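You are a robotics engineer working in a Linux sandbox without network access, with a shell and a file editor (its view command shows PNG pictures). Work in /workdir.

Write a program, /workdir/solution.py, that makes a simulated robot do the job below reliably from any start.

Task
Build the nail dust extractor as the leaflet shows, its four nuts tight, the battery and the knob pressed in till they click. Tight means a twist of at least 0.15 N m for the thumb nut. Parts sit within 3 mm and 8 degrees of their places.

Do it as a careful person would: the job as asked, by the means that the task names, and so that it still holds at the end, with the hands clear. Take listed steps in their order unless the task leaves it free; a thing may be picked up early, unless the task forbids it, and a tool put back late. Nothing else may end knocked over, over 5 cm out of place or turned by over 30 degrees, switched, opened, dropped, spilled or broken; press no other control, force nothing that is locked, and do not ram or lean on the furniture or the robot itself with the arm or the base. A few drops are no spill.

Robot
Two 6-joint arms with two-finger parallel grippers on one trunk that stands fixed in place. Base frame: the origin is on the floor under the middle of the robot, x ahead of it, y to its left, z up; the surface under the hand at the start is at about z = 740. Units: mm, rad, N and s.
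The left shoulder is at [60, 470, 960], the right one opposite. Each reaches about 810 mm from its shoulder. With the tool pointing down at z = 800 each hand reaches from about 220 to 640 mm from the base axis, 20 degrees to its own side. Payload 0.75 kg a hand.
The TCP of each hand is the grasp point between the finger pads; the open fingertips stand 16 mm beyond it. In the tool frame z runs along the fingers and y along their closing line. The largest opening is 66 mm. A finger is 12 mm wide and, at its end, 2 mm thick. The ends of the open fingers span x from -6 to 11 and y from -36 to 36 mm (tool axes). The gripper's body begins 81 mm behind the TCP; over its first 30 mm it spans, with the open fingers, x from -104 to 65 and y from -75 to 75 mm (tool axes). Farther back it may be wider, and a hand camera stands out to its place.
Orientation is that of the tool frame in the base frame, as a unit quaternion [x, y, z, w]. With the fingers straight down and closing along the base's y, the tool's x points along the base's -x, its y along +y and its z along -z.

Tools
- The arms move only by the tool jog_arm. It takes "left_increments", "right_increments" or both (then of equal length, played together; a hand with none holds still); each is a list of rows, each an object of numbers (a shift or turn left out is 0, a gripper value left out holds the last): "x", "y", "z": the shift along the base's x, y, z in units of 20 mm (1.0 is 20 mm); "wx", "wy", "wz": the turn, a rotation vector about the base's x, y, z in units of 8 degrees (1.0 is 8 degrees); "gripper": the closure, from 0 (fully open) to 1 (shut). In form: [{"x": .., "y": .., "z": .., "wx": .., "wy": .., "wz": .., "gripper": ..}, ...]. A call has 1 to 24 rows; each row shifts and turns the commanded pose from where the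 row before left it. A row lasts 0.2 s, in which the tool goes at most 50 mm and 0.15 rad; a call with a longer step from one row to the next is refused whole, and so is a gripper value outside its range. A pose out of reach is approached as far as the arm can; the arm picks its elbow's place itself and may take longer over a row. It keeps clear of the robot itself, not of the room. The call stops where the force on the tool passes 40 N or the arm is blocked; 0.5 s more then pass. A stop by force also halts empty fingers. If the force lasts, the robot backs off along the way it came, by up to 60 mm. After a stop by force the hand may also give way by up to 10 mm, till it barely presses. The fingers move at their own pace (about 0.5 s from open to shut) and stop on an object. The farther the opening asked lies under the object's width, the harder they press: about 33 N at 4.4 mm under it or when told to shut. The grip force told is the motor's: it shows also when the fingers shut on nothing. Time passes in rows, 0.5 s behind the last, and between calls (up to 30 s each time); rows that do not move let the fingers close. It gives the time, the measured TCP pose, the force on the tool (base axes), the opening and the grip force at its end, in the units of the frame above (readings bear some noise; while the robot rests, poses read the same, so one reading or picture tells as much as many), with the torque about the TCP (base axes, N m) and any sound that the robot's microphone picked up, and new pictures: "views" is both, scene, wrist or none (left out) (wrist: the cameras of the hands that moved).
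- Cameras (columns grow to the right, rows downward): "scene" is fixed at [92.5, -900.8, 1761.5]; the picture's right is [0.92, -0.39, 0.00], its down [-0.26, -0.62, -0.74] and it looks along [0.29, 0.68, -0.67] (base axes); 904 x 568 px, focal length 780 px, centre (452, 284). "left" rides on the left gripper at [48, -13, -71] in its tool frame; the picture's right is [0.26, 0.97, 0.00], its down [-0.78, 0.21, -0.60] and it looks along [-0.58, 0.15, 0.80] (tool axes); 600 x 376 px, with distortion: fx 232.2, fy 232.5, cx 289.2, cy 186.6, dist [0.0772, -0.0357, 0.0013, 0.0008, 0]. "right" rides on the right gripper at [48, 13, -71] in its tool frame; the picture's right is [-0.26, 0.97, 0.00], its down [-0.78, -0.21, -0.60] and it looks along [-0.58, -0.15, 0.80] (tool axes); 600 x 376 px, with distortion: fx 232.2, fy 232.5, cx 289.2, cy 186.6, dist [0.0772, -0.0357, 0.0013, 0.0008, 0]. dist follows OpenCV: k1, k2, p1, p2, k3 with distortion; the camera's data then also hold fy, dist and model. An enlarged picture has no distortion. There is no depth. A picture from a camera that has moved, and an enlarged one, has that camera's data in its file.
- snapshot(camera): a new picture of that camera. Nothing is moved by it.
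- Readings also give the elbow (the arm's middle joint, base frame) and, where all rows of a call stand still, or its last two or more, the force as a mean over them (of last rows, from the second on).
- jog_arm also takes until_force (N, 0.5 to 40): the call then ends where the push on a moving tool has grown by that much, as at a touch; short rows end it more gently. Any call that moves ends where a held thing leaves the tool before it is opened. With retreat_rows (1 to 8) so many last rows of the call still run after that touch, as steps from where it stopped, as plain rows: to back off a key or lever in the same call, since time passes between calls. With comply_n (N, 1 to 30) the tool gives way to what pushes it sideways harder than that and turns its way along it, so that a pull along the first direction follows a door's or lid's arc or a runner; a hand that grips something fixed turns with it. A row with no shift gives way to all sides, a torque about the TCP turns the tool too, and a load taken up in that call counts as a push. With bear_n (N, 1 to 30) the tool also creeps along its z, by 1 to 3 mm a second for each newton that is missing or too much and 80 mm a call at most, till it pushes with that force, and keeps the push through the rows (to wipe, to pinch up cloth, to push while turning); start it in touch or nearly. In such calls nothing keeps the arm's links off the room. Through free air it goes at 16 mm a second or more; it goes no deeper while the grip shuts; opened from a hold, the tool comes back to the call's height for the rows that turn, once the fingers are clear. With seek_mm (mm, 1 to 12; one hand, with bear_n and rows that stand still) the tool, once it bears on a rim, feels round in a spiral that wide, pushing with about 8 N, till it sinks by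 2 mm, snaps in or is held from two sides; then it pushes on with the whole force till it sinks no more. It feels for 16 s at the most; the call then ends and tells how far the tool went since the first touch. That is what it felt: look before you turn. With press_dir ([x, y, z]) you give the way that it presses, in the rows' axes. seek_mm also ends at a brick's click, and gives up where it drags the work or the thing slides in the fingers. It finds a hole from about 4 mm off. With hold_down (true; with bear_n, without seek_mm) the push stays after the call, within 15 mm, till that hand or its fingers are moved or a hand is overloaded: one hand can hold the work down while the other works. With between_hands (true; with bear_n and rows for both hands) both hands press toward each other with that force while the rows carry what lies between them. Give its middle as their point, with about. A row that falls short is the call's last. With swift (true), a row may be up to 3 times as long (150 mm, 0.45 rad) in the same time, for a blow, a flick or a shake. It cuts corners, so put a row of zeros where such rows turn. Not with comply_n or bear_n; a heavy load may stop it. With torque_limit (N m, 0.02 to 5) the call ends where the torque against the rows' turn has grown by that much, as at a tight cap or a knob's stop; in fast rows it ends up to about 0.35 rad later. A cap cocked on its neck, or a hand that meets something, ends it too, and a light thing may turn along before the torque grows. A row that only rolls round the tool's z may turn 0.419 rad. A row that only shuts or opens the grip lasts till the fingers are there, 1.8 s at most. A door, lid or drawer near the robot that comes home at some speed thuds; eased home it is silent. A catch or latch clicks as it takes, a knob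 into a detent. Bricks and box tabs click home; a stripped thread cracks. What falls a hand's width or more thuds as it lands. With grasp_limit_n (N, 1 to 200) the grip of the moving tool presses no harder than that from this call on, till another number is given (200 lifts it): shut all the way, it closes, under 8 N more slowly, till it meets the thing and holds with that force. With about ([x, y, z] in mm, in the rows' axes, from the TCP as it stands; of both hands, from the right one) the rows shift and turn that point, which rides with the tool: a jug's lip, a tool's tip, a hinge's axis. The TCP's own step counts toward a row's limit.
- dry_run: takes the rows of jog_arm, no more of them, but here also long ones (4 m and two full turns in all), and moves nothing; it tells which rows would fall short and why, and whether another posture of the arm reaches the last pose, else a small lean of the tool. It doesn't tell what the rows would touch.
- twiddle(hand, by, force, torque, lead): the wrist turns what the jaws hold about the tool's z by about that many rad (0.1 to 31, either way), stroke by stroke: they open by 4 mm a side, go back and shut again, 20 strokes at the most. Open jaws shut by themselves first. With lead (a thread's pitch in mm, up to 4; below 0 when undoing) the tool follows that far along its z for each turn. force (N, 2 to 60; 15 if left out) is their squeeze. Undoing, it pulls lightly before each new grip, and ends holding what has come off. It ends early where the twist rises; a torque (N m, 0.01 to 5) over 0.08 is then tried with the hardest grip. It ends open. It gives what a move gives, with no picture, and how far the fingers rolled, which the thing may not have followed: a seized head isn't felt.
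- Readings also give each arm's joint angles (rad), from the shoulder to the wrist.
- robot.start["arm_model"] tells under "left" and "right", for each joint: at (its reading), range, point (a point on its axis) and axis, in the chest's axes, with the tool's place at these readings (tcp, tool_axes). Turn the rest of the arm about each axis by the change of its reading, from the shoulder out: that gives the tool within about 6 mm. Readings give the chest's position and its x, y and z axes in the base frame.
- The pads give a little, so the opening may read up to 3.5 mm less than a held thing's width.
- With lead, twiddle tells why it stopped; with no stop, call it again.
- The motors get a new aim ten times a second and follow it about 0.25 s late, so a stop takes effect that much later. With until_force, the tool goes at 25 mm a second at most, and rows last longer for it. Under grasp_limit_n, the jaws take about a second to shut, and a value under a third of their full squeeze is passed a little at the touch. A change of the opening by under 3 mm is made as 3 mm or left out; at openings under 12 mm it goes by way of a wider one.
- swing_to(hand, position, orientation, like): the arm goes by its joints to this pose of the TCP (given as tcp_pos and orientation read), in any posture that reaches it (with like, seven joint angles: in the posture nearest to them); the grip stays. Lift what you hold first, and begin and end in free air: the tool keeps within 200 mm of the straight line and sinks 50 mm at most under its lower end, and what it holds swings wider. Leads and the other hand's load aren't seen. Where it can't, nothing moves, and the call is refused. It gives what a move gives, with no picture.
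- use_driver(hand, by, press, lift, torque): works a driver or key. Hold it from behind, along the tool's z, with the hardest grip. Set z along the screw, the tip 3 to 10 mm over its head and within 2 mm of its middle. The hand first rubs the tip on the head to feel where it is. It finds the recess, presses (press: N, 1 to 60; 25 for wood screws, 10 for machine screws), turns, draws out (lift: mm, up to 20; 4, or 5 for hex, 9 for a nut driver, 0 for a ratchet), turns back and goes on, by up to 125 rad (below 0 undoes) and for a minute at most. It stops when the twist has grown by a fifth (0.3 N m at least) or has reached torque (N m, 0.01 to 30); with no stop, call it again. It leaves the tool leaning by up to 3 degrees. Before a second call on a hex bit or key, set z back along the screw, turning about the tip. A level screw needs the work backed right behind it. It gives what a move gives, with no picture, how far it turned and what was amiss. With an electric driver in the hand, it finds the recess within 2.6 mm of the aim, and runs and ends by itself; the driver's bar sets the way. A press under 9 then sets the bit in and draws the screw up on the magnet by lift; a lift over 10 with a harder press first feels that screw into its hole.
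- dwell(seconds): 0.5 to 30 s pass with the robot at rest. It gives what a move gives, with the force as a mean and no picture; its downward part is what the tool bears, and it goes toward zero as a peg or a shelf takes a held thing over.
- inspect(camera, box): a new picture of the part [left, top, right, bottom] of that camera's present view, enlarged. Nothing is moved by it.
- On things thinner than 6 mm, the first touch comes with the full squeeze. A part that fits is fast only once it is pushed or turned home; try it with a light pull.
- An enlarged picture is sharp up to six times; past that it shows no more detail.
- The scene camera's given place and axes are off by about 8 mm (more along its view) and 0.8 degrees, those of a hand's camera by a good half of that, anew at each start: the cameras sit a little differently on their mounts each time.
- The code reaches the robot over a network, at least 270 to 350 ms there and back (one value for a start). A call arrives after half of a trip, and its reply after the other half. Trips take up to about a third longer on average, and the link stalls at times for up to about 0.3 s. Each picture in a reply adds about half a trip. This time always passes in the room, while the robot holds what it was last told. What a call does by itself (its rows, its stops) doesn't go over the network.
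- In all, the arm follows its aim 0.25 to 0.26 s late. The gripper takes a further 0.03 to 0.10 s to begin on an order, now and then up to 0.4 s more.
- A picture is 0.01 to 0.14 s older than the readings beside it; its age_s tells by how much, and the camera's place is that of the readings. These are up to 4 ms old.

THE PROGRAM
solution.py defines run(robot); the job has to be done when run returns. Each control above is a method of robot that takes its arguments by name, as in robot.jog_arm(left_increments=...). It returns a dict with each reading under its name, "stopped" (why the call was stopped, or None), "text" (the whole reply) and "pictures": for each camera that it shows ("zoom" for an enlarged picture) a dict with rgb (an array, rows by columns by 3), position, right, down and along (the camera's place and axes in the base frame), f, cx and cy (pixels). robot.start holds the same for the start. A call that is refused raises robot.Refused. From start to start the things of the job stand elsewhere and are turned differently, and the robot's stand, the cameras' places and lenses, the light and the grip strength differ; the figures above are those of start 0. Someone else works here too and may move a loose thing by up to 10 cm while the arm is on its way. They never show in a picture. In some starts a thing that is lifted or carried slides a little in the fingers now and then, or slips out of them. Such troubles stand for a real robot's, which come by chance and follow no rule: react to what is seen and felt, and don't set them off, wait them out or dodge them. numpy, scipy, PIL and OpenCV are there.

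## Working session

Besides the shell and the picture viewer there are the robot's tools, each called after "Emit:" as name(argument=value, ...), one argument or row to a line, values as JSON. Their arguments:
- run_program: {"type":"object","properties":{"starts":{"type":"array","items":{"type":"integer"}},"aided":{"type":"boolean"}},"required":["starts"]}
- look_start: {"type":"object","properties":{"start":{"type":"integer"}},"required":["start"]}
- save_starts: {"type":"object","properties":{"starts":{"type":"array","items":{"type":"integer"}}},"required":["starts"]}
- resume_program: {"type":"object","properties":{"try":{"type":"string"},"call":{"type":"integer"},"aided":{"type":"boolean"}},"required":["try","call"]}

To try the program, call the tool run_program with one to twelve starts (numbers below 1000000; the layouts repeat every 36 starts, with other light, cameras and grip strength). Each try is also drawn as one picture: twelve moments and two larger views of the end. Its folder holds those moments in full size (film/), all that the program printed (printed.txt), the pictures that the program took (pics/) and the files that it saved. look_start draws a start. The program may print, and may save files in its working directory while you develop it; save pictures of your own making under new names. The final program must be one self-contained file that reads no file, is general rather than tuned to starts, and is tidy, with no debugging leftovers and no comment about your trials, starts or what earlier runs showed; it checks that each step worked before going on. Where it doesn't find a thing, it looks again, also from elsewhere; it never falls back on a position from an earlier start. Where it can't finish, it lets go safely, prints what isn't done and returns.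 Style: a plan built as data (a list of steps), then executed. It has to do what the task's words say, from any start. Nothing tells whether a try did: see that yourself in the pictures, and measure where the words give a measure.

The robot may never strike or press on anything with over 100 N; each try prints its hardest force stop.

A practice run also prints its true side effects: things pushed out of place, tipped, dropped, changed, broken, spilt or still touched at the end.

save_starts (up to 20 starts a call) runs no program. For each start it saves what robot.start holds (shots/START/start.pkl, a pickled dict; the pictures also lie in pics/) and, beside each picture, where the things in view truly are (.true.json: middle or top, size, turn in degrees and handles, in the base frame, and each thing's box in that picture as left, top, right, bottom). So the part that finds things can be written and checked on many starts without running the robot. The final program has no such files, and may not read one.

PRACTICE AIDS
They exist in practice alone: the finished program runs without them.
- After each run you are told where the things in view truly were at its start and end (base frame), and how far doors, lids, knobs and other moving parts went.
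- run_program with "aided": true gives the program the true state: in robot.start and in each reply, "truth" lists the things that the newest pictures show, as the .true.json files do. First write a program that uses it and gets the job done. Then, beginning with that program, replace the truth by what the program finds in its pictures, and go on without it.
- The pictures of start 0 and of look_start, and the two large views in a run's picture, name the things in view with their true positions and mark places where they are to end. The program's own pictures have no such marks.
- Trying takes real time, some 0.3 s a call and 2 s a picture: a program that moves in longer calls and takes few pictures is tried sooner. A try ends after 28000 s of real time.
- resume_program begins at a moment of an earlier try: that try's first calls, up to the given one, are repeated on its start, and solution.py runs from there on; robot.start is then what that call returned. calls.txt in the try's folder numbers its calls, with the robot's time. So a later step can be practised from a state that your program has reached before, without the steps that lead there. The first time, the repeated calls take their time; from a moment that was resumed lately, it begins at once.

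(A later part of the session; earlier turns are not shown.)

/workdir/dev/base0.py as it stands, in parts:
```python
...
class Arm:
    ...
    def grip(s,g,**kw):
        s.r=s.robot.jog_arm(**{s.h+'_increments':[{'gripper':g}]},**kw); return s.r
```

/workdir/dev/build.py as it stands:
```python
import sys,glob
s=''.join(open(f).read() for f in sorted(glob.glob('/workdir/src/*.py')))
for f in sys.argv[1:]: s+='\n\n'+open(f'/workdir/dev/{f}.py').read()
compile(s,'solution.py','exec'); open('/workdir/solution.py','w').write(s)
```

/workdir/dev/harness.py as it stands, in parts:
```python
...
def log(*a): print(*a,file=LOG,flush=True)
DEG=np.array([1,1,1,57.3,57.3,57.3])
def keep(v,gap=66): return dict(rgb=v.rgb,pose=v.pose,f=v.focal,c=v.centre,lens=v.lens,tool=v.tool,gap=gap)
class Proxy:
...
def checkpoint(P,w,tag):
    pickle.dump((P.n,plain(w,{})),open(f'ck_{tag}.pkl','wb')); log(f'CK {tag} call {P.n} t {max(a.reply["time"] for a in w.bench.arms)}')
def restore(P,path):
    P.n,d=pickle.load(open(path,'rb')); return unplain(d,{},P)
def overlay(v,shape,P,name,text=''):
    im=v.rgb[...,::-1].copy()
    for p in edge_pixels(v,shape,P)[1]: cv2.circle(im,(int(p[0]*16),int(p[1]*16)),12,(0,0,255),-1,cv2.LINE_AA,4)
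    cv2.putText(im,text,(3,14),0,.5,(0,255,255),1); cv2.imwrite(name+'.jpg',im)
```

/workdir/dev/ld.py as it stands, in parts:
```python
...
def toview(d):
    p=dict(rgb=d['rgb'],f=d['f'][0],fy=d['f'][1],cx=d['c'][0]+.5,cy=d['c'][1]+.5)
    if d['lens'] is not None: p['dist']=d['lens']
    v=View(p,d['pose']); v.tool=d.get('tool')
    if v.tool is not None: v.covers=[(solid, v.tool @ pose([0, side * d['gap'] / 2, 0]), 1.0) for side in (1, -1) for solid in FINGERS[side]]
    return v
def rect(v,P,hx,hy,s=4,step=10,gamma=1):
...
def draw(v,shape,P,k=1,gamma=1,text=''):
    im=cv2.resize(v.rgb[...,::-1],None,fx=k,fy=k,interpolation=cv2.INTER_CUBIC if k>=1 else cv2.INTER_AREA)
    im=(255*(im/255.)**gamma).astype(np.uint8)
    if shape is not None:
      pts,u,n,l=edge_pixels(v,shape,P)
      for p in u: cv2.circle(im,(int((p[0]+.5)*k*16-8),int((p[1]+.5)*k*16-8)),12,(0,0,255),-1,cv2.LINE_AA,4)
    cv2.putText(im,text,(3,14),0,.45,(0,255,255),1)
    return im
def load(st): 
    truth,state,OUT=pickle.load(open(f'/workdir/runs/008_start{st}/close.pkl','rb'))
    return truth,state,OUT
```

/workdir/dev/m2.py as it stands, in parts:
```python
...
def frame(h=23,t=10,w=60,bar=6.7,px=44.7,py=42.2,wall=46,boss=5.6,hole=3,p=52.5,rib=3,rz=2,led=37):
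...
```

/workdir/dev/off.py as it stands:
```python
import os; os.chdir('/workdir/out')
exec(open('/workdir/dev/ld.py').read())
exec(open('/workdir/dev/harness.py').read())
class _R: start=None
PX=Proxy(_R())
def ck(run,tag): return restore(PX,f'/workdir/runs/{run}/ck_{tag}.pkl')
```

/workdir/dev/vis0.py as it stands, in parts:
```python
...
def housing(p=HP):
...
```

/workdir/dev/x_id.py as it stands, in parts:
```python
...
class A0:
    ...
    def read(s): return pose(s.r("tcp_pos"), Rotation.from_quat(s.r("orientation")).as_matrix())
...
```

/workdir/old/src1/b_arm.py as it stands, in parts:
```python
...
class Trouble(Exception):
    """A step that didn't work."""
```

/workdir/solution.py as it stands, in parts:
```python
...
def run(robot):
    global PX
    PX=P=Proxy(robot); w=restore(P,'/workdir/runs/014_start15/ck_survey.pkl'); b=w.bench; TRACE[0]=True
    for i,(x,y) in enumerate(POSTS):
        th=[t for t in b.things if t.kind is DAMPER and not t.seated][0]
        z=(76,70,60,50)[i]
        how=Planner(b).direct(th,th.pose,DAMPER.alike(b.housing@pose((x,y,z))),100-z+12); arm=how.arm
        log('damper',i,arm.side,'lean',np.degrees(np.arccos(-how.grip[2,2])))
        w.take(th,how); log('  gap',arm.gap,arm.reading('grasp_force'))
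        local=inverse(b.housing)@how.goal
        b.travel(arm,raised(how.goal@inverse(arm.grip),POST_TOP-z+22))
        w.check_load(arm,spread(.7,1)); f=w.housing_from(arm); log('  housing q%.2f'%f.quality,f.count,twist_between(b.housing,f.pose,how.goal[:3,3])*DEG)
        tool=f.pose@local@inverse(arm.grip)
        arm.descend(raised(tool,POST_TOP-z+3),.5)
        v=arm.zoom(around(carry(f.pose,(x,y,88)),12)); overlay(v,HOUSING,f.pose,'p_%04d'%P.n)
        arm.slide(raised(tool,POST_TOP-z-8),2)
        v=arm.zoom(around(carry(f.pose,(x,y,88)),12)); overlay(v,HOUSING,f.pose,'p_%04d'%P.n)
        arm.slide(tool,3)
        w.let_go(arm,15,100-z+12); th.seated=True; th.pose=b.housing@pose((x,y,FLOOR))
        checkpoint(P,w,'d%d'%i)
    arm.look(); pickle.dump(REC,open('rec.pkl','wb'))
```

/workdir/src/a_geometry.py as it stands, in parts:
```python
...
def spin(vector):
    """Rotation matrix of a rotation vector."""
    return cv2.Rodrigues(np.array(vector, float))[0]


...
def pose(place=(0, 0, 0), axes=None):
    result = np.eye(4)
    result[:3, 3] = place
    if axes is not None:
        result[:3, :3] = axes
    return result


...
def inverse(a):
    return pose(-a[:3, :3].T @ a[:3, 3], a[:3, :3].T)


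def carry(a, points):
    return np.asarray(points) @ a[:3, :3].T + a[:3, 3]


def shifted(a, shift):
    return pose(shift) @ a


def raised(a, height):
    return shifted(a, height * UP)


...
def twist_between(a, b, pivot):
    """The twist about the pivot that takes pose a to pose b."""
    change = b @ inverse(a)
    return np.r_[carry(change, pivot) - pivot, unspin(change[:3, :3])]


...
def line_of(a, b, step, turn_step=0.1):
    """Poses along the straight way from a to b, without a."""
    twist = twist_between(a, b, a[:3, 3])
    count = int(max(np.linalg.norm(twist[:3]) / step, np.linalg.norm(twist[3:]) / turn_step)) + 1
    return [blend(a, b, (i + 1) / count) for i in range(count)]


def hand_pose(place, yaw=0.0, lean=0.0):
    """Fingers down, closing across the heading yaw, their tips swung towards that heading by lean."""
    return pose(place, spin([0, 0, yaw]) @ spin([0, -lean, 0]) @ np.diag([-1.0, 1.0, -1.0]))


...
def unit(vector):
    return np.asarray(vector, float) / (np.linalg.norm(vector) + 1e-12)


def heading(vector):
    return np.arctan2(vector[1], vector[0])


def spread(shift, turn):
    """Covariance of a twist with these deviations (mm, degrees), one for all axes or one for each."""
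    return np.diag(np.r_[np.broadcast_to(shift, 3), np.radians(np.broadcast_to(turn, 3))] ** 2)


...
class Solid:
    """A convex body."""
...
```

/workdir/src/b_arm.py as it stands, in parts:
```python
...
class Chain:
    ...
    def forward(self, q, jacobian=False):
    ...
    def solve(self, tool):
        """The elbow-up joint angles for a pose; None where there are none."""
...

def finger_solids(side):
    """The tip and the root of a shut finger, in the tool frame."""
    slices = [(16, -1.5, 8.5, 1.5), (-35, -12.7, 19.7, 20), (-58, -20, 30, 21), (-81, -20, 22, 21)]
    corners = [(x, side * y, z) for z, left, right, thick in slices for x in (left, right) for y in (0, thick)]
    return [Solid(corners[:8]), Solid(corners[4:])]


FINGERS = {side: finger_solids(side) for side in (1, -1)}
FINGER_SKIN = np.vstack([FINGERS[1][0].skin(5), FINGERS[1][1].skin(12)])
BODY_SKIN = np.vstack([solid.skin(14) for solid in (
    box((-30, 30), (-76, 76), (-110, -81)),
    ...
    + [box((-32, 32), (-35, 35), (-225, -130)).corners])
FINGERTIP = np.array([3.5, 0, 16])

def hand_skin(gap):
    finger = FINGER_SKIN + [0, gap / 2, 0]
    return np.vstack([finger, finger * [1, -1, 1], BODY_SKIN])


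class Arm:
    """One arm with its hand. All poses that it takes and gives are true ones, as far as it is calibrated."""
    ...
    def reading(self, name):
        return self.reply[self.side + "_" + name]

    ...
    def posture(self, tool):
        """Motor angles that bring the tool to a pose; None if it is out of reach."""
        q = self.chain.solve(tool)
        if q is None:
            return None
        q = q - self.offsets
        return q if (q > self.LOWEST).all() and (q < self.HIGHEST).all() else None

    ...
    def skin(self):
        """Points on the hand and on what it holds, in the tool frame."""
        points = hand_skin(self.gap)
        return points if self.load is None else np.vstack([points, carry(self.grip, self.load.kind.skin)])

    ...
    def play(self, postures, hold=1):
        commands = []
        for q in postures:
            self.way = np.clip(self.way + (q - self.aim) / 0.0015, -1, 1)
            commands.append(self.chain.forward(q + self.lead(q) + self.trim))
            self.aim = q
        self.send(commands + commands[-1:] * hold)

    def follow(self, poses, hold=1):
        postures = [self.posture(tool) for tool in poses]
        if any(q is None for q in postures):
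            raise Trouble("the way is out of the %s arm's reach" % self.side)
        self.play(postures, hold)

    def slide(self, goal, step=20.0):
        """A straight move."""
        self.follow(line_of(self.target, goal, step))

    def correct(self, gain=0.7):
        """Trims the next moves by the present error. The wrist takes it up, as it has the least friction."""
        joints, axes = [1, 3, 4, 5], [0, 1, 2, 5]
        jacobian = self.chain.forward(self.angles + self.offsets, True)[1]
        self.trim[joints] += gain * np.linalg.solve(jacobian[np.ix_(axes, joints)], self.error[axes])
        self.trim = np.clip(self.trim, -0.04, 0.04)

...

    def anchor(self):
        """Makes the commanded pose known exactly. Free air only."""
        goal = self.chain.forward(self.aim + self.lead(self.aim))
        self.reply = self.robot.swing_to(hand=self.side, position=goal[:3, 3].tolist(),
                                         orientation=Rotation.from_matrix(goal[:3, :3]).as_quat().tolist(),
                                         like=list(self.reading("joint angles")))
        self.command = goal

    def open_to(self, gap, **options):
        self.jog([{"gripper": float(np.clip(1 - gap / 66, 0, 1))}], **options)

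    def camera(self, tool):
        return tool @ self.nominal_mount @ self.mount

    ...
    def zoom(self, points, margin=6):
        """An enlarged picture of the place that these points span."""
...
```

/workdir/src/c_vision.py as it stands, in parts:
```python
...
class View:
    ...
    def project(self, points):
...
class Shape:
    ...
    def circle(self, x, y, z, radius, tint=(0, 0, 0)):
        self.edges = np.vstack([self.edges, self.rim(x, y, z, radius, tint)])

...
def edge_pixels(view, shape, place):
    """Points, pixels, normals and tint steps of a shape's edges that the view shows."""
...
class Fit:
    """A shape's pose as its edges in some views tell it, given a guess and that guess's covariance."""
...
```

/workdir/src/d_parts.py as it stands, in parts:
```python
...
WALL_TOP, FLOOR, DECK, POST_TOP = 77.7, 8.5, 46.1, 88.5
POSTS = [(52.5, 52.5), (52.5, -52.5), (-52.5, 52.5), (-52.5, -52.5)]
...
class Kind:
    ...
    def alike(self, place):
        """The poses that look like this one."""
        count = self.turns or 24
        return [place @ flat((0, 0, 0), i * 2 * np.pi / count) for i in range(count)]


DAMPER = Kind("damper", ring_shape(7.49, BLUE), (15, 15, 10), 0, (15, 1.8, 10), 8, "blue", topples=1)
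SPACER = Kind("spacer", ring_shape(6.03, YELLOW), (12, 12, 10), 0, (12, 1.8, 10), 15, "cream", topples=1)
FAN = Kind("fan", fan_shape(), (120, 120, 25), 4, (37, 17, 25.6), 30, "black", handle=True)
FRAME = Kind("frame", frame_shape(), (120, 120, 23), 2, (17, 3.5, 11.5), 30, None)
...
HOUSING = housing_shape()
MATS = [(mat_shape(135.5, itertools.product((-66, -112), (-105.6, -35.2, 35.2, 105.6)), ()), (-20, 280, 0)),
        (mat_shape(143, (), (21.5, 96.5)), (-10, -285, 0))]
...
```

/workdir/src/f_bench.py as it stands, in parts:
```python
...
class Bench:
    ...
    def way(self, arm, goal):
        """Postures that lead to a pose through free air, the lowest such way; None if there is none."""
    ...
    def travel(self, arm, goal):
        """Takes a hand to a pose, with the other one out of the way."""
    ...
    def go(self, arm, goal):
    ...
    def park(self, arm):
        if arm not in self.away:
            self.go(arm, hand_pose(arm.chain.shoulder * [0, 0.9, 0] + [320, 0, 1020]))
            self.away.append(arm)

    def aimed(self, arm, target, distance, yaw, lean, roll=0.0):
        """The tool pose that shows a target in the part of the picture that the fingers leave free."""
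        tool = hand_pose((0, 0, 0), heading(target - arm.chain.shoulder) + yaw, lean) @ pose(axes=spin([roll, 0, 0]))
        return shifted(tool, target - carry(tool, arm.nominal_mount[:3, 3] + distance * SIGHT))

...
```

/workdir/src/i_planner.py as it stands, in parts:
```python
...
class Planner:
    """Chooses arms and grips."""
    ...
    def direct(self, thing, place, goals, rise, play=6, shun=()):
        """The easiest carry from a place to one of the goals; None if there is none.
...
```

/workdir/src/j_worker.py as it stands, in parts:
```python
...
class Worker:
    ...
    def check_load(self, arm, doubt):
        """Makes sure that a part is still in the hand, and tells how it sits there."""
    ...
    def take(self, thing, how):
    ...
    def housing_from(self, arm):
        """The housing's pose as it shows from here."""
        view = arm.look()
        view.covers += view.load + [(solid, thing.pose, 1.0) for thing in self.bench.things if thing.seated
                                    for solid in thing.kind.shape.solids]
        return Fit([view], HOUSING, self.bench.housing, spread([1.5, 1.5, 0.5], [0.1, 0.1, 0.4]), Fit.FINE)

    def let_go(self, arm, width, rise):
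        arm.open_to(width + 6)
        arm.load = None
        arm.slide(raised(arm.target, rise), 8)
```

View /workdir/runs/015_start15/film.png

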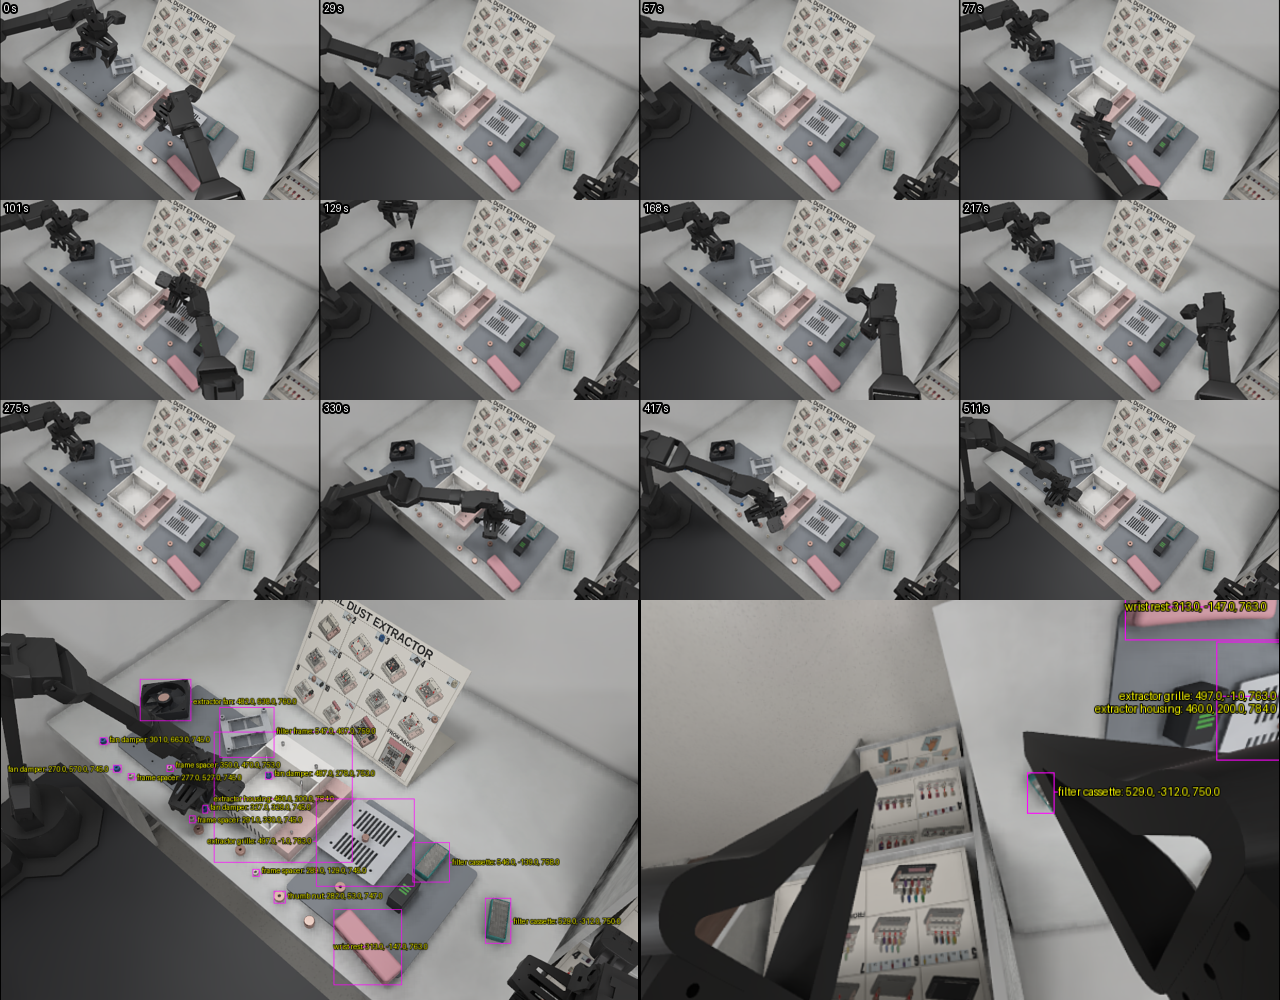

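```bash
cd /workdir && cat > dev/x_t3.py <<'EOF'
def run(robot):
    global PX
    PX=P=Proxy(robot); w=restore(P,'/workdir/runs/014_start15/ck_survey.pkl'); b=w.bench; L,R=b.arms; out=[]
    b.park(R); L.open_to(20)
    b.go(L,hand_pose((400,120,930),-1.0))
    target=np.array([400,120,965.])
    b.go(R,b.aimed(R,target,330,0,.9))
    b.go(R,b.aimed(R,target,270,0,1.3))
    eye=R.camera(R.tool)[:3,3]; h=heading(target-eye)
    for yaw in (h-np.pi/2,h-np.pi,h-3*np.pi/4,h-np.pi/4):
        try: b.go(L,hand_pose((400,120,930),yaw))
        except Trouble as e: log(yaw,e); continue
        v=R.zoom(np.array([target+[x,y,z] for x in(-50,50) for y in (-50,50) for z in (-60,70)])); out.append((keep(v),L.tool,L.gap))
    pickle.dump(out,open('fing.pkl','wb'))
EOF
python dev/build.py harness x_t3
```

```text
(no output)
```

Emit:
resume_program(
  try="014_start15",
  call=207,
)

```text
start 15: the program crashed; ended at 465 s after 4 calls; force stops 0; side effects: none; picture: runs/016_start15/film.png
truly, at the start (base frame, mm): extractor housing middle [460.0, 200.0, 784.0], turned -90.0 degrees; fan damper middle [270.0, 570.0, 745.0], turned 122.0 degrees; frame spacer middle [277.0, 527.0, 745.0], turned 1.0 degrees; fan damper middle [327.0, 329.0, 745.0], turned 92.0 degrees; frame spacer middle [289.0, 129.0, 745.0], turned -135.0 degrees; fan damper middle [288.0, 697.0, 745.0], turned 179.0 degrees; frame spacer middle [350.0, 470.0, 753.0], turned 80.0 degrees; fan damper middle [301.0, 663.0, 745.0], turned 18.0 degrees; frame spacer middle [291.0, 330.0, 745.0], turned -67.0 degrees; extractor fan middle [482.0, 638.0, 760.0], turned 137.0 degrees; filter frame middle [547.0, 407.0, 759.0], turned -125.0 degrees; filter cassette middle [546.0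, -139.0, 758.0], turned -90.0 degrees; filter cassette middle [529.0, -312.0, 750.0], turned 113.0 degrees; extractor grille middle [497.0, -1.0, 763.0], turned 92.0 degrees; wrist rest middle [313.0, -147.0, 763.0], turned 80.0 degrees; thumb nut middle [282.0, 53.0, 747.0], turned 87.0 degrees
truly, at the end (base frame, mm): extractor housing middle [460.0, 200.0, 784.0], turned -90.0 degrees; fan damper middle [270.0, 570.0, 745.0], turned 122.0 degrees; frame spacer middle [277.0, 527.0, 745.0], turned 1.0 degrees; fan damper middle [327.0, 329.0, 745.0], turned 92.0 degrees; frame spacer middle [289.0, 129.0, 745.0], turned -135.0 degrees; fan damper middle [288.0, 697.0, 745.0], turned 179.0 degrees; frame spacer middle [350.0, 470.0, 753.0], turned 80.0 degrees; fan damper middle [301.0, 663.0, 745.0], turned 18.0 degrees; frame spacer middle [291.0, 330.0, 745.0], turned -67.0 degrees; extractor fan middle [482.0, 638.0, 760.0], turned 137.0 degrees; filter frame middle [547.0, 407.0, 759.0], turned -125.0 degrees; filter cassette middle [546.0, -139.0, 758.0], turned -90.0 degrees; filter cassette middle [529.0, -312.0, 750.0], turned 113.0 degrees; extractor grille middle [497.0, -1.0, 763.0], turned 92.0 degrees; wrist rest middle [313.0, -147.0, 763.0], turned 80.0 degrees; thumb nut middle [282.0, 53.0, 747.0], turned 87.0 degrees
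Traceback (most recent call last):
  File "solution.py", line 1555, in run
    b.go(R,b.aimed(R,target,270,0,1.3))
    ~~~~^^^^^^^^^^^^^^^^^^^^^^^^^^^^^^^
  File "solution.py", line 1035, in go
    raise Trouble("there is no free way for the %s hand" % arm.side)
<run_path>.Trouble: there is no free way for the right hand
```

```bash
cd /workdir && cat > dev/x_t3.py <<'EOF'
def run(robot):
    global PX
    PX=P=Proxy(robot); w=restore(P,'/workdir/runs/014_start15/ck_survey.pkl'); b=w.bench; L,R=b.arms; out=[]
    b.park(R); L.open_to(20)
    target=np.array([400,60,930.])
    b.go(R,b.aimed(R,target,290,0,.9))
    eye=R.camera(R.tool)[:3,3]; s=unit(eye-target); rs=carry(R.tool,hand_skin(66))
    for want in ((0,1,0),(0,-1,0),(-1,0,0),(1,0,0),(-.7,.7,0)):
        best=None
        for i in range(20000):
            T=hand_pose((0,0,0),*b.chance.uniform([-3,-.6],[3,1.2]))@pose(axes=spin([b.chance.uniform(-.9,.9),0,0])); T=shifted(T,target-carry(T,(0,0,-35)))
            c=T[:3,:3]@unit(want)@s
            if (best is None or c>best[0]) and L.posture(T) is not None: best=(c,T)
        log(want,best[0])
        try: b.go(L,best[1])
        except Trouble as e: log(e); continue
        v=R.zoom(np.array([target+[x,y,z] for x in(-50,50) for y in (-50,50) for z in (-60,60)])); out.append((keep(v),L.tool,L.gap))
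    pickle.dump(out,open('fing.pkl','wb'))
EOF
python dev/build.py harness x_t3
```

```text
(no output)
```

Emit:
resume_program(
  try="014_start15",
  call=207,
)

```text
start 15: the program ran to its end; ended at 513 s after 17 calls; force stops 0; side effects: none; picture: runs/017_start15/film.png
truly, at the start (base frame, mm): extractor housing middle [460.0, 200.0, 784.0], turned -90.0 degrees; fan damper middle [270.0, 570.0, 745.0], turned 122.0 degrees; frame spacer middle [277.0, 527.0, 745.0], turned 1.0 degrees; fan damper middle [327.0, 329.0, 745.0], turned 92.0 degrees; frame spacer middle [289.0, 129.0, 745.0], turned -135.0 degrees; fan damper middle [288.0, 697.0, 745.0], turned 179.0 degrees; frame spacer middle [350.0, 470.0, 753.0], turned 80.0 degrees; fan damper middle [301.0, 663.0, 745.0], turned 18.0 degrees; frame spacer middle [291.0, 330.0, 745.0], turned -67.0 degrees; extractor fan middle [482.0, 638.0, 760.0], turned 137.0 degrees; filter frame middle [547.0, 407.0, 759.0], turned -125.0 degrees; filter cassette middle [546.0, -139.0, 758.0], turned -90.0 degrees; filter cassette middle [529.0, -312.0, 750.0], turned 113.0 degrees; extractor grille middle [497.0, -1.0, 763.0], turned 92.0 degrees; wrist rest middle [313.0, -147.0, 763.0], turned 80.0 degrees; thumb nut middle [282.0, 53.0, 747.0], turned 87.0 degrees
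truly, at the end (base frame, mm): extractor housing middle [460.0, 200.0, 784.0], turned -90.0 degrees; fan damper middle [270.0, 570.0, 745.0], turned 122.0 degrees; frame spacer middle [277.0, 527.0, 745.0], turned 1.0 degrees; fan damper middle [327.0, 329.0, 745.0], turned 92.0 degrees; frame spacer middle [289.0, 129.0, 745.0], turned -135.0 degrees; fan damper middle [288.0, 697.0, 745.0], turned 179.0 degrees; frame spacer middle [350.0, 470.0, 753.0], turned 80.0 degrees; frame spacer middle [291.0, 330.0, 745.0], turned -67.0 degrees; extractor fan middle [482.0, 638.0, 760.0], turned 137.0 degrees; filter frame middle [547.0, 407.0, 759.0], turned -125.0 degrees; filter cassette middle [546.0, -139.0, 758.0], turned -90.0 degrees; filter cassette middle [529.0, -312.0, 750.0], turned 113.0 degrees; extractor grille middle [497.0, -1.0, 763.0], turned 92.0 degrees; wrist rest middle [313.0, -147.0, 763.0], turned 80.0 degrees; thumb nut middle [282.0, 53.0, 747.0], turned 87.0 degrees; thumb nut middle [375.0, -31.0, 755.0], turned 163.0 degrees
```

```bash
cd /workdir && cat runs/017_start15/log.txt; cat > dev/w3.py <<'EOF'
exec(open('/workdir/dev/ld.py').read())
ims=[]
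for d,T,gap in pickle.load(open('/workdir/runs/017_start15/fing.pkl','rb')):
    v=toview(d); im=draw(v,None,None,1.5,.55)
    for side in (1,-1):
        for s in FINGERS[side]:
            u=v.project(carry(T@pose([0,side*gap/2,0]),s.corners))*1.5
            cv2.polylines(im,[cv2.convexHull(u.astype(np.int32))],True,(0,0,255) if side>0 else (255,0,0),1)
    ims.append(im)
tile(ims,3,'/workdir/out/m1.png')
EOF
python dev/w3.py
```

```text
(0, 1, 0) 0.9989349296338366
(0, -1, 0) 0.9999768339575378
(-1, 0, 0) 0.9997780606384638
(1, 0, 0) 0.9997466366047703
(-0.7, 0.7, 0) 0.9995241410663653
```

View /workdir/out/m1.png

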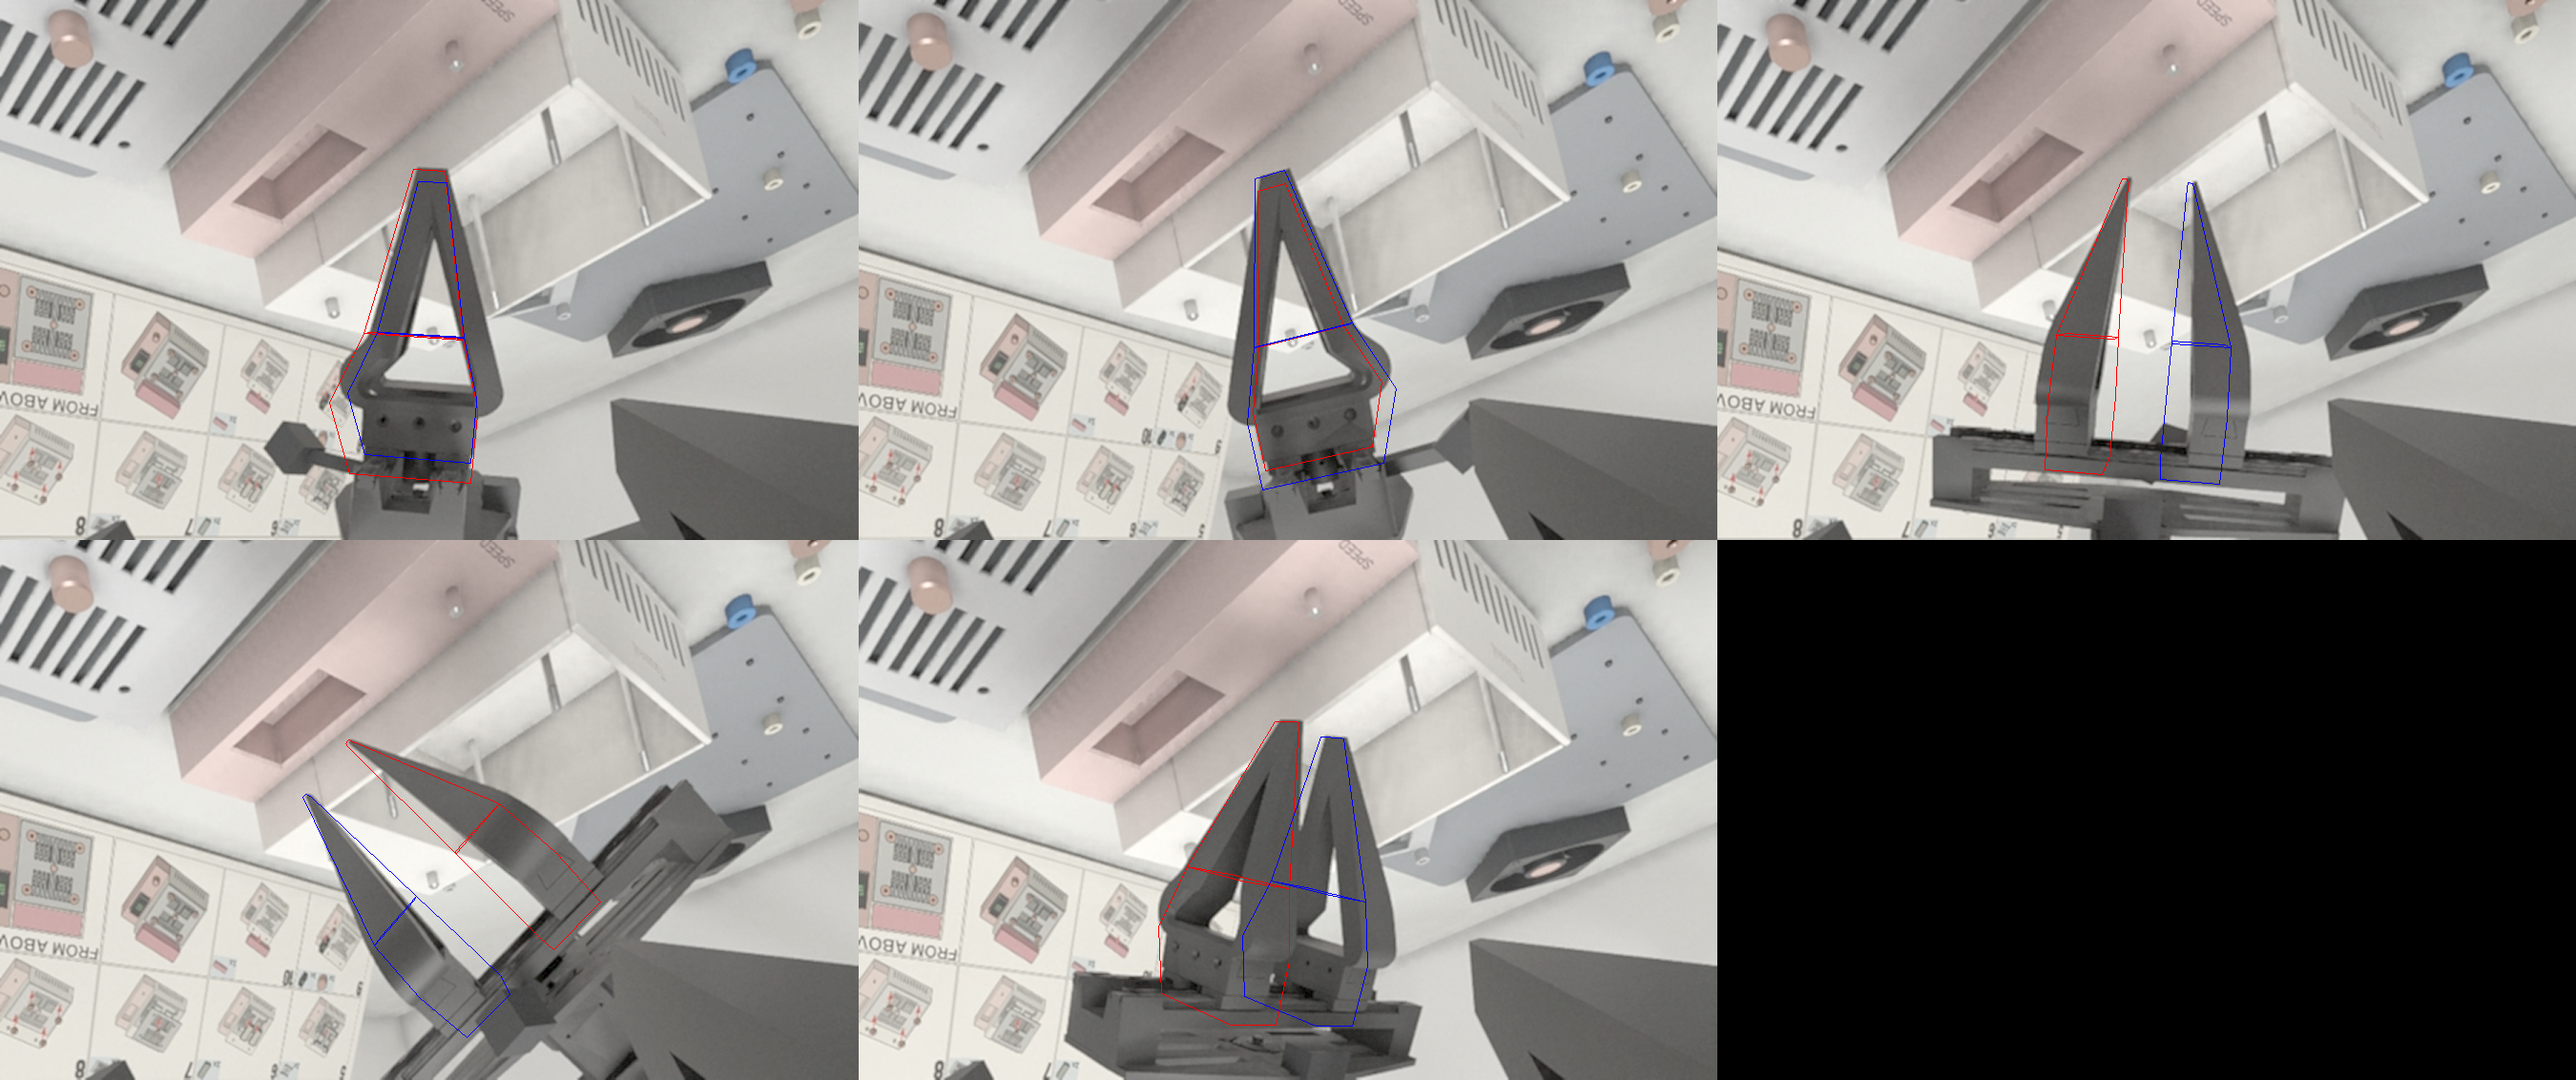

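```bash
cd /workdir && cat > dev/w3.py <<'EOF'
exec(open('/workdir/dev/ld.py').read())
ims=[]; D=pickle.load(open('/workdir/runs/017_start15/fing.pkl','rb'))
X,Y,Z=np.eye(3)
for (d,T,gap),(o,a) in zip(D,(((0,10+20,-40),X),((0,-30,-40),X),((-22,0,-40),Y),((20,0,-40),Y))):
    v=toview(d); P=T@pose(o,np.column_stack([a,Z,np.cross(a,Z)])); ims.append(rect(v,P,50,70,6,10,.6)); print(gap, carry(inverse(T),v.eye))
tile(ims,4,'/workdir/out/m1.png')
EOF
python dev/w3.py
```

```text
20.7 [-14.82 298.7  -30.55]
20.7 [  -0.71 -298.09  -35.7 ]
20.7 [-298.47   -6.3   -27.78]
20.7 [297.9    8.11 -31.29]
```

View /workdir/out/m1.png

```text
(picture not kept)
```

```bash
cd /workdir
python - <<'EOF'
p='src/b_arm.py'; s=open(p).read()
a=s.index('def finger_solids'); b=s.index('BODY_SKIN = ')
s=s[:a]+'''def finger_corners(side):
    """Cuts through a shut finger from its tip to its root, in the tool frame."""
    cuts = [(16, (-1, 9), (0, 1.5)), (-34, (-20, 19), (4.3, 23)), (-50, (-26, 28), (5.8, 26.3)), (-81, (-20, 20), (7, 26.5))]
    return [(x, side * y, z) for z, xs, ys in cuts for x in xs for y in ys]


FINGERS = {side: [Solid(finger_corners(side)[:8]), Solid(finger_corners(side)[4:])] for side in (1, -1)}
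FINGER_SKIN = Solid(finger_corners(1)).skin(5)
'''+s[b:]
s=s.replace("FINGERTIP = np.array([3.5, 0, 16])","FINGERTIP = np.array([4.0, 0, 16])")
a=s.index('    def correct(self'); b=s.index('    def anchor(self')
s=s[:a]+'''    def correct(self, gain, height=True):
        """Trims the next moves by the present error. The wrist takes up the level part, as it has the least friction."""
        joints, axes = ([1, 3, 4, 5], [0, 1, 2, 5]) if height else ([3, 4, 5], [0, 1, 5])
        jacobian = self.chain.forward(self.angles + self.offsets, True)[1]
        self.trim[joints] += gain * np.linalg.solve(jacobian[np.ix_(axes, joints)], self.error[axes])
        self.trim = np.clip(self.trim, -0.04, 0.04)

    def descend(self, goal, tolerance=0.7):
        """Comes down to a pose through what should be free air, more exactly with each stage."""
        height = self.target[2, 3] - goal[2, 3]
        stages = [stage for stage in (14, 9, 5, 2) if stage < height - 3]
        for stage in stages + [0]:
            self.slide(raised(goal, stage), 6)
            if self.reading("ft_force")[2] > 14:
                raise Trouble("something is in the way of the %s hand" % self.side)
            if stage:
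                self.correct(0.85 if stage == stages[0] else 0.5, stage > 3)
        for _ in range(3):
            error = self.error
            if np.hypot(*error[:2]) > tolerance or abs(error[5]) > tolerance / 75:
                self.correct(0.6, False)
                self.play([self.aim], 0)

    def lower(self, goal, step, force):
        """Comes down step by step; tells whether it got there before it pushed with this force."""
        for tool in line_of(self.target, goal, step):
            self.follow([tool])
            if self.reading("ft_force")[2] > force:
                return False
        return True

'''+s[b:]
open(p,'w').write(s)
p='dev/harness.py'; s=open(p).read()
s+='''
def run(robot):
    global PX
    PX=Proxy(robot)
    try: main(PX)
    except Exception: log(traceback.format_exc()); print(traceback.format_exc()[-300:])
    pickle.dump(REC,open('rec.pkl','wb'))
def peek(arm,pts,shapes=(),name='p'):
    v=arm.zoom(pts); im=v.rgb[...,::-1].copy()
    for shape,P in shapes:
        for p in edge_pixels(v,shape,P)[1]: cv2.circle(im,(int(p[0]*16),int(p[1]*16)),12,(0,0,255),-1,cv2.LINE_AA,4)
    cv2.imwrite('f_%04d%s.jpg'%(PX.n,name),im); return v
'''
open(p,'w').write(s)
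EOF
cat > dev/x_t1.py <<'EOF'
def put(w,kind,seat,entry,release=0,peeks=False):
    """seat: pose in housing; entry: height over the seat at which it engages; release: height over the seat"""
    b=w.bench; goal=b.housing@raised(seat,release); rise=entry-release+22
    for th in [t for t in b.things if t.kind is kind and not t.seated]:
        how=Planner(b).direct(th,th.pose,kind.alike(goal),rise)
        if how: break
    arm=how.arm; log('PUT',kind.name,arm.side,'lean',np.degrees(np.arccos(-how.grip[2,2])))
    w.take(th,how); log('  gap',arm.gap,arm.reading('grasp_force'))
    local=inverse(b.housing)@how.goal
    b.travel(arm,raised(how.goal@inverse(arm.grip),rise))
    w.check_load(arm,spread(.7,1)); f=w.housing_from(arm); log('  housing q%.2f'%f.quality,f.count,twist_between(b.housing,f.pose,how.goal[:3,3])*DEG)
    tool=f.pose@local@inverse(arm.grip)
    arm.descend(raised(tool,entry-release+2.5),.6)
    if peeks: peek(arm,carry(arm.tool@arm.grip,kind.corners*1.2),[(HOUSING,f.pose)])
    ok=arm.lower(raised(tool,max(0,entry-release-8)),2.5,10) and arm.lower(tool if release else raised(tool,-8),4,10)
    log('  ok',ok,'height over seat',(arm.tool@arm.grip)[2,3]-(f.pose@seat)[2,3])
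    if peeks: peek(arm,carry(arm.tool@arm.grip,kind.corners*1.2),[(kind.shape,arm.tool@arm.grip)])
    w.let_go(arm,how.width,rise); th.seated=True; th.pose=raised(how.goal,-release)
    return arm,th
def main(P):
    w=restore(P,'/workdir/runs/014_start15/ck_survey.pkl'); b=w.bench; TRACE[0]=True
    for x,y in POSTS: put(w,DAMPER,pose((x,y,FLOOR)),POST_TOP-FLOOR,62)
    checkpoint(P,w,'dampers')
    put(w,FAN,pose((0,0,18.5)),POST_TOP-18.5,peeks=True); checkpoint(P,w,'fan')
    for x,y in POSTS: put(w,SPACER,pose((x,y,43.5)),POST_TOP-43.5,27)
    checkpoint(P,w,'spacers')
    put(w,FRAME,pose((0,0,53.5)),POST_TOP-53.5,peeks=True); checkpoint(P,w,'frame')
EOF
python dev/build.py harness x_t1
```

```text
(no output)
```

Emit:
resume_program(
  try="014_start15",
  call=207,
)

```text
start 15: the program crashed; ended at 452 s after 0 calls; force stops 0; side effects: none; picture: runs/018_start15/film.png
truly, at the start (base frame, mm): extractor housing middle [460.0, 200.0, 784.0], turned -90.0 degrees; fan damper middle [270.0, 570.0, 745.0], turned 122.0 degrees; frame spacer middle [277.0, 527.0, 745.0], turned 1.0 degrees; fan damper middle [327.0, 329.0, 745.0], turned 92.0 degrees; frame spacer middle [289.0, 129.0, 745.0], turned -135.0 degrees; fan damper middle [288.0, 697.0, 745.0], turned 179.0 degrees; frame spacer middle [350.0, 470.0, 753.0], turned 80.0 degrees; fan damper middle [301.0, 663.0, 745.0], turned 18.0 degrees; frame spacer middle [291.0, 330.0, 745.0], turned -67.0 degrees; extractor fan middle [482.0, 638.0, 760.0], turned 137.0 degrees; filter frame middle [547.0, 407.0, 759.0], turned -125.0 degrees; filter cassette middle [546.0, -139.0, 758.0], turned -90.0 degrees; filter cassette middle [529.0, -312.0, 750.0], turned 113.0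 degrees; extractor grille middle [497.0, -1.0, 763.0], turned 92.0 degrees; wrist rest middle [313.0, -147.0, 763.0], turned 80.0 degrees; thumb nut middle [282.0, 53.0, 747.0], turned 87.0 degrees
truly, at the end (base frame, mm): extractor housing middle [460.0, 200.0, 784.0], turned -90.0 degrees; fan damper middle [270.0, 570.0, 745.0], turned 122.0 degrees; frame spacer middle [277.0, 527.0, 745.0], turned 1.0 degrees; fan damper middle [327.0, 329.0, 745.0], turned 92.0 degrees; frame spacer middle [289.0, 129.0, 745.0], turned -135.0 degrees; fan damper middle [288.0, 697.0, 745.0], turned 179.0 degrees; frame spacer middle [350.0, 470.0, 753.0], turned 80.0 degrees; fan damper middle [301.0, 663.0, 745.0], turned 18.0 degrees; frame spacer middle [291.0, 330.0, 745.0], turned -67.0 degrees; extractor fan middle [482.0, 638.0, 760.0], turned 137.0 degrees; filter frame middle [547.0, 407.0, 759.0], turned -125.0 degrees; filter cassette middle [546.0, -139.0, 758.0], turned -90.0 degrees; filter cassette middle [529.0, -312.0, 750.0], turned 113.0 degrees; extractor grille middle [497.0, -1.0, 763.0], turned 92.0 degrees; wrist rest middle [313.0, -147.0, 763.0], turned 80.0 degrees; thumb nut middle [282.0, 53.0, 747.0], turned 87.0 degrees
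  try: main(PX)
         ~~~~^^^^
  File "solution.py", line 1588, in main
    w=restore(P,'/workdir/runs/014_start15/ck_survey.pkl'); b=w.bench; TRACE[0]=True
                                                                       ^^^^^
NameError: name 'TRACE' is not defined. Did you mean: 'FRAME'?

Traceback (most recent call last):
  File "solution.py", line 1560, in run
    pickle.dump(REC,open('rec.pkl','wb'))
                ^^^
NameError: name 'REC' is not defined. Did you mean: 'RED'?
```

```bash
cd /workdir && cat >> dev/harness.py <<'EOF'
_refit=refit; TRACE=[False]; REC=[]
def refit(views,kind,guess,doubt,blurs=Fit.NEAR):
    f=_refit(views,kind,guess,doubt,blurs)
    if TRACE[0]:
        log('   fit',kind.name,'q%.2f'%f.quality,f.count,twist_between(guess,f.pose,guess[:3,3])*DEG); overlay(views[0],kind.shape,f.pose,'f_%04d'%PX.n,kind.name)
    return f
_play=Arm.play
def play(self,*a,**k):
    _play(self,*a,**k)
    REC.append((self.side,self.chain.solve(self.command),self.angles,np.r_[self.reading('ft_force'),self.reading('ft_torque')],self.way.copy(),self.aim))
    if TRACE[0]: log('     ',PX.n,'z%.1f'%self.target[2,3],'err',self.error*DEG,'F',np.array(self.reading('ft_force')),'gap',self.gap)
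Arm.play=play
EOF
python dev/build.py harness x_t1
```

```text
(no output)
```

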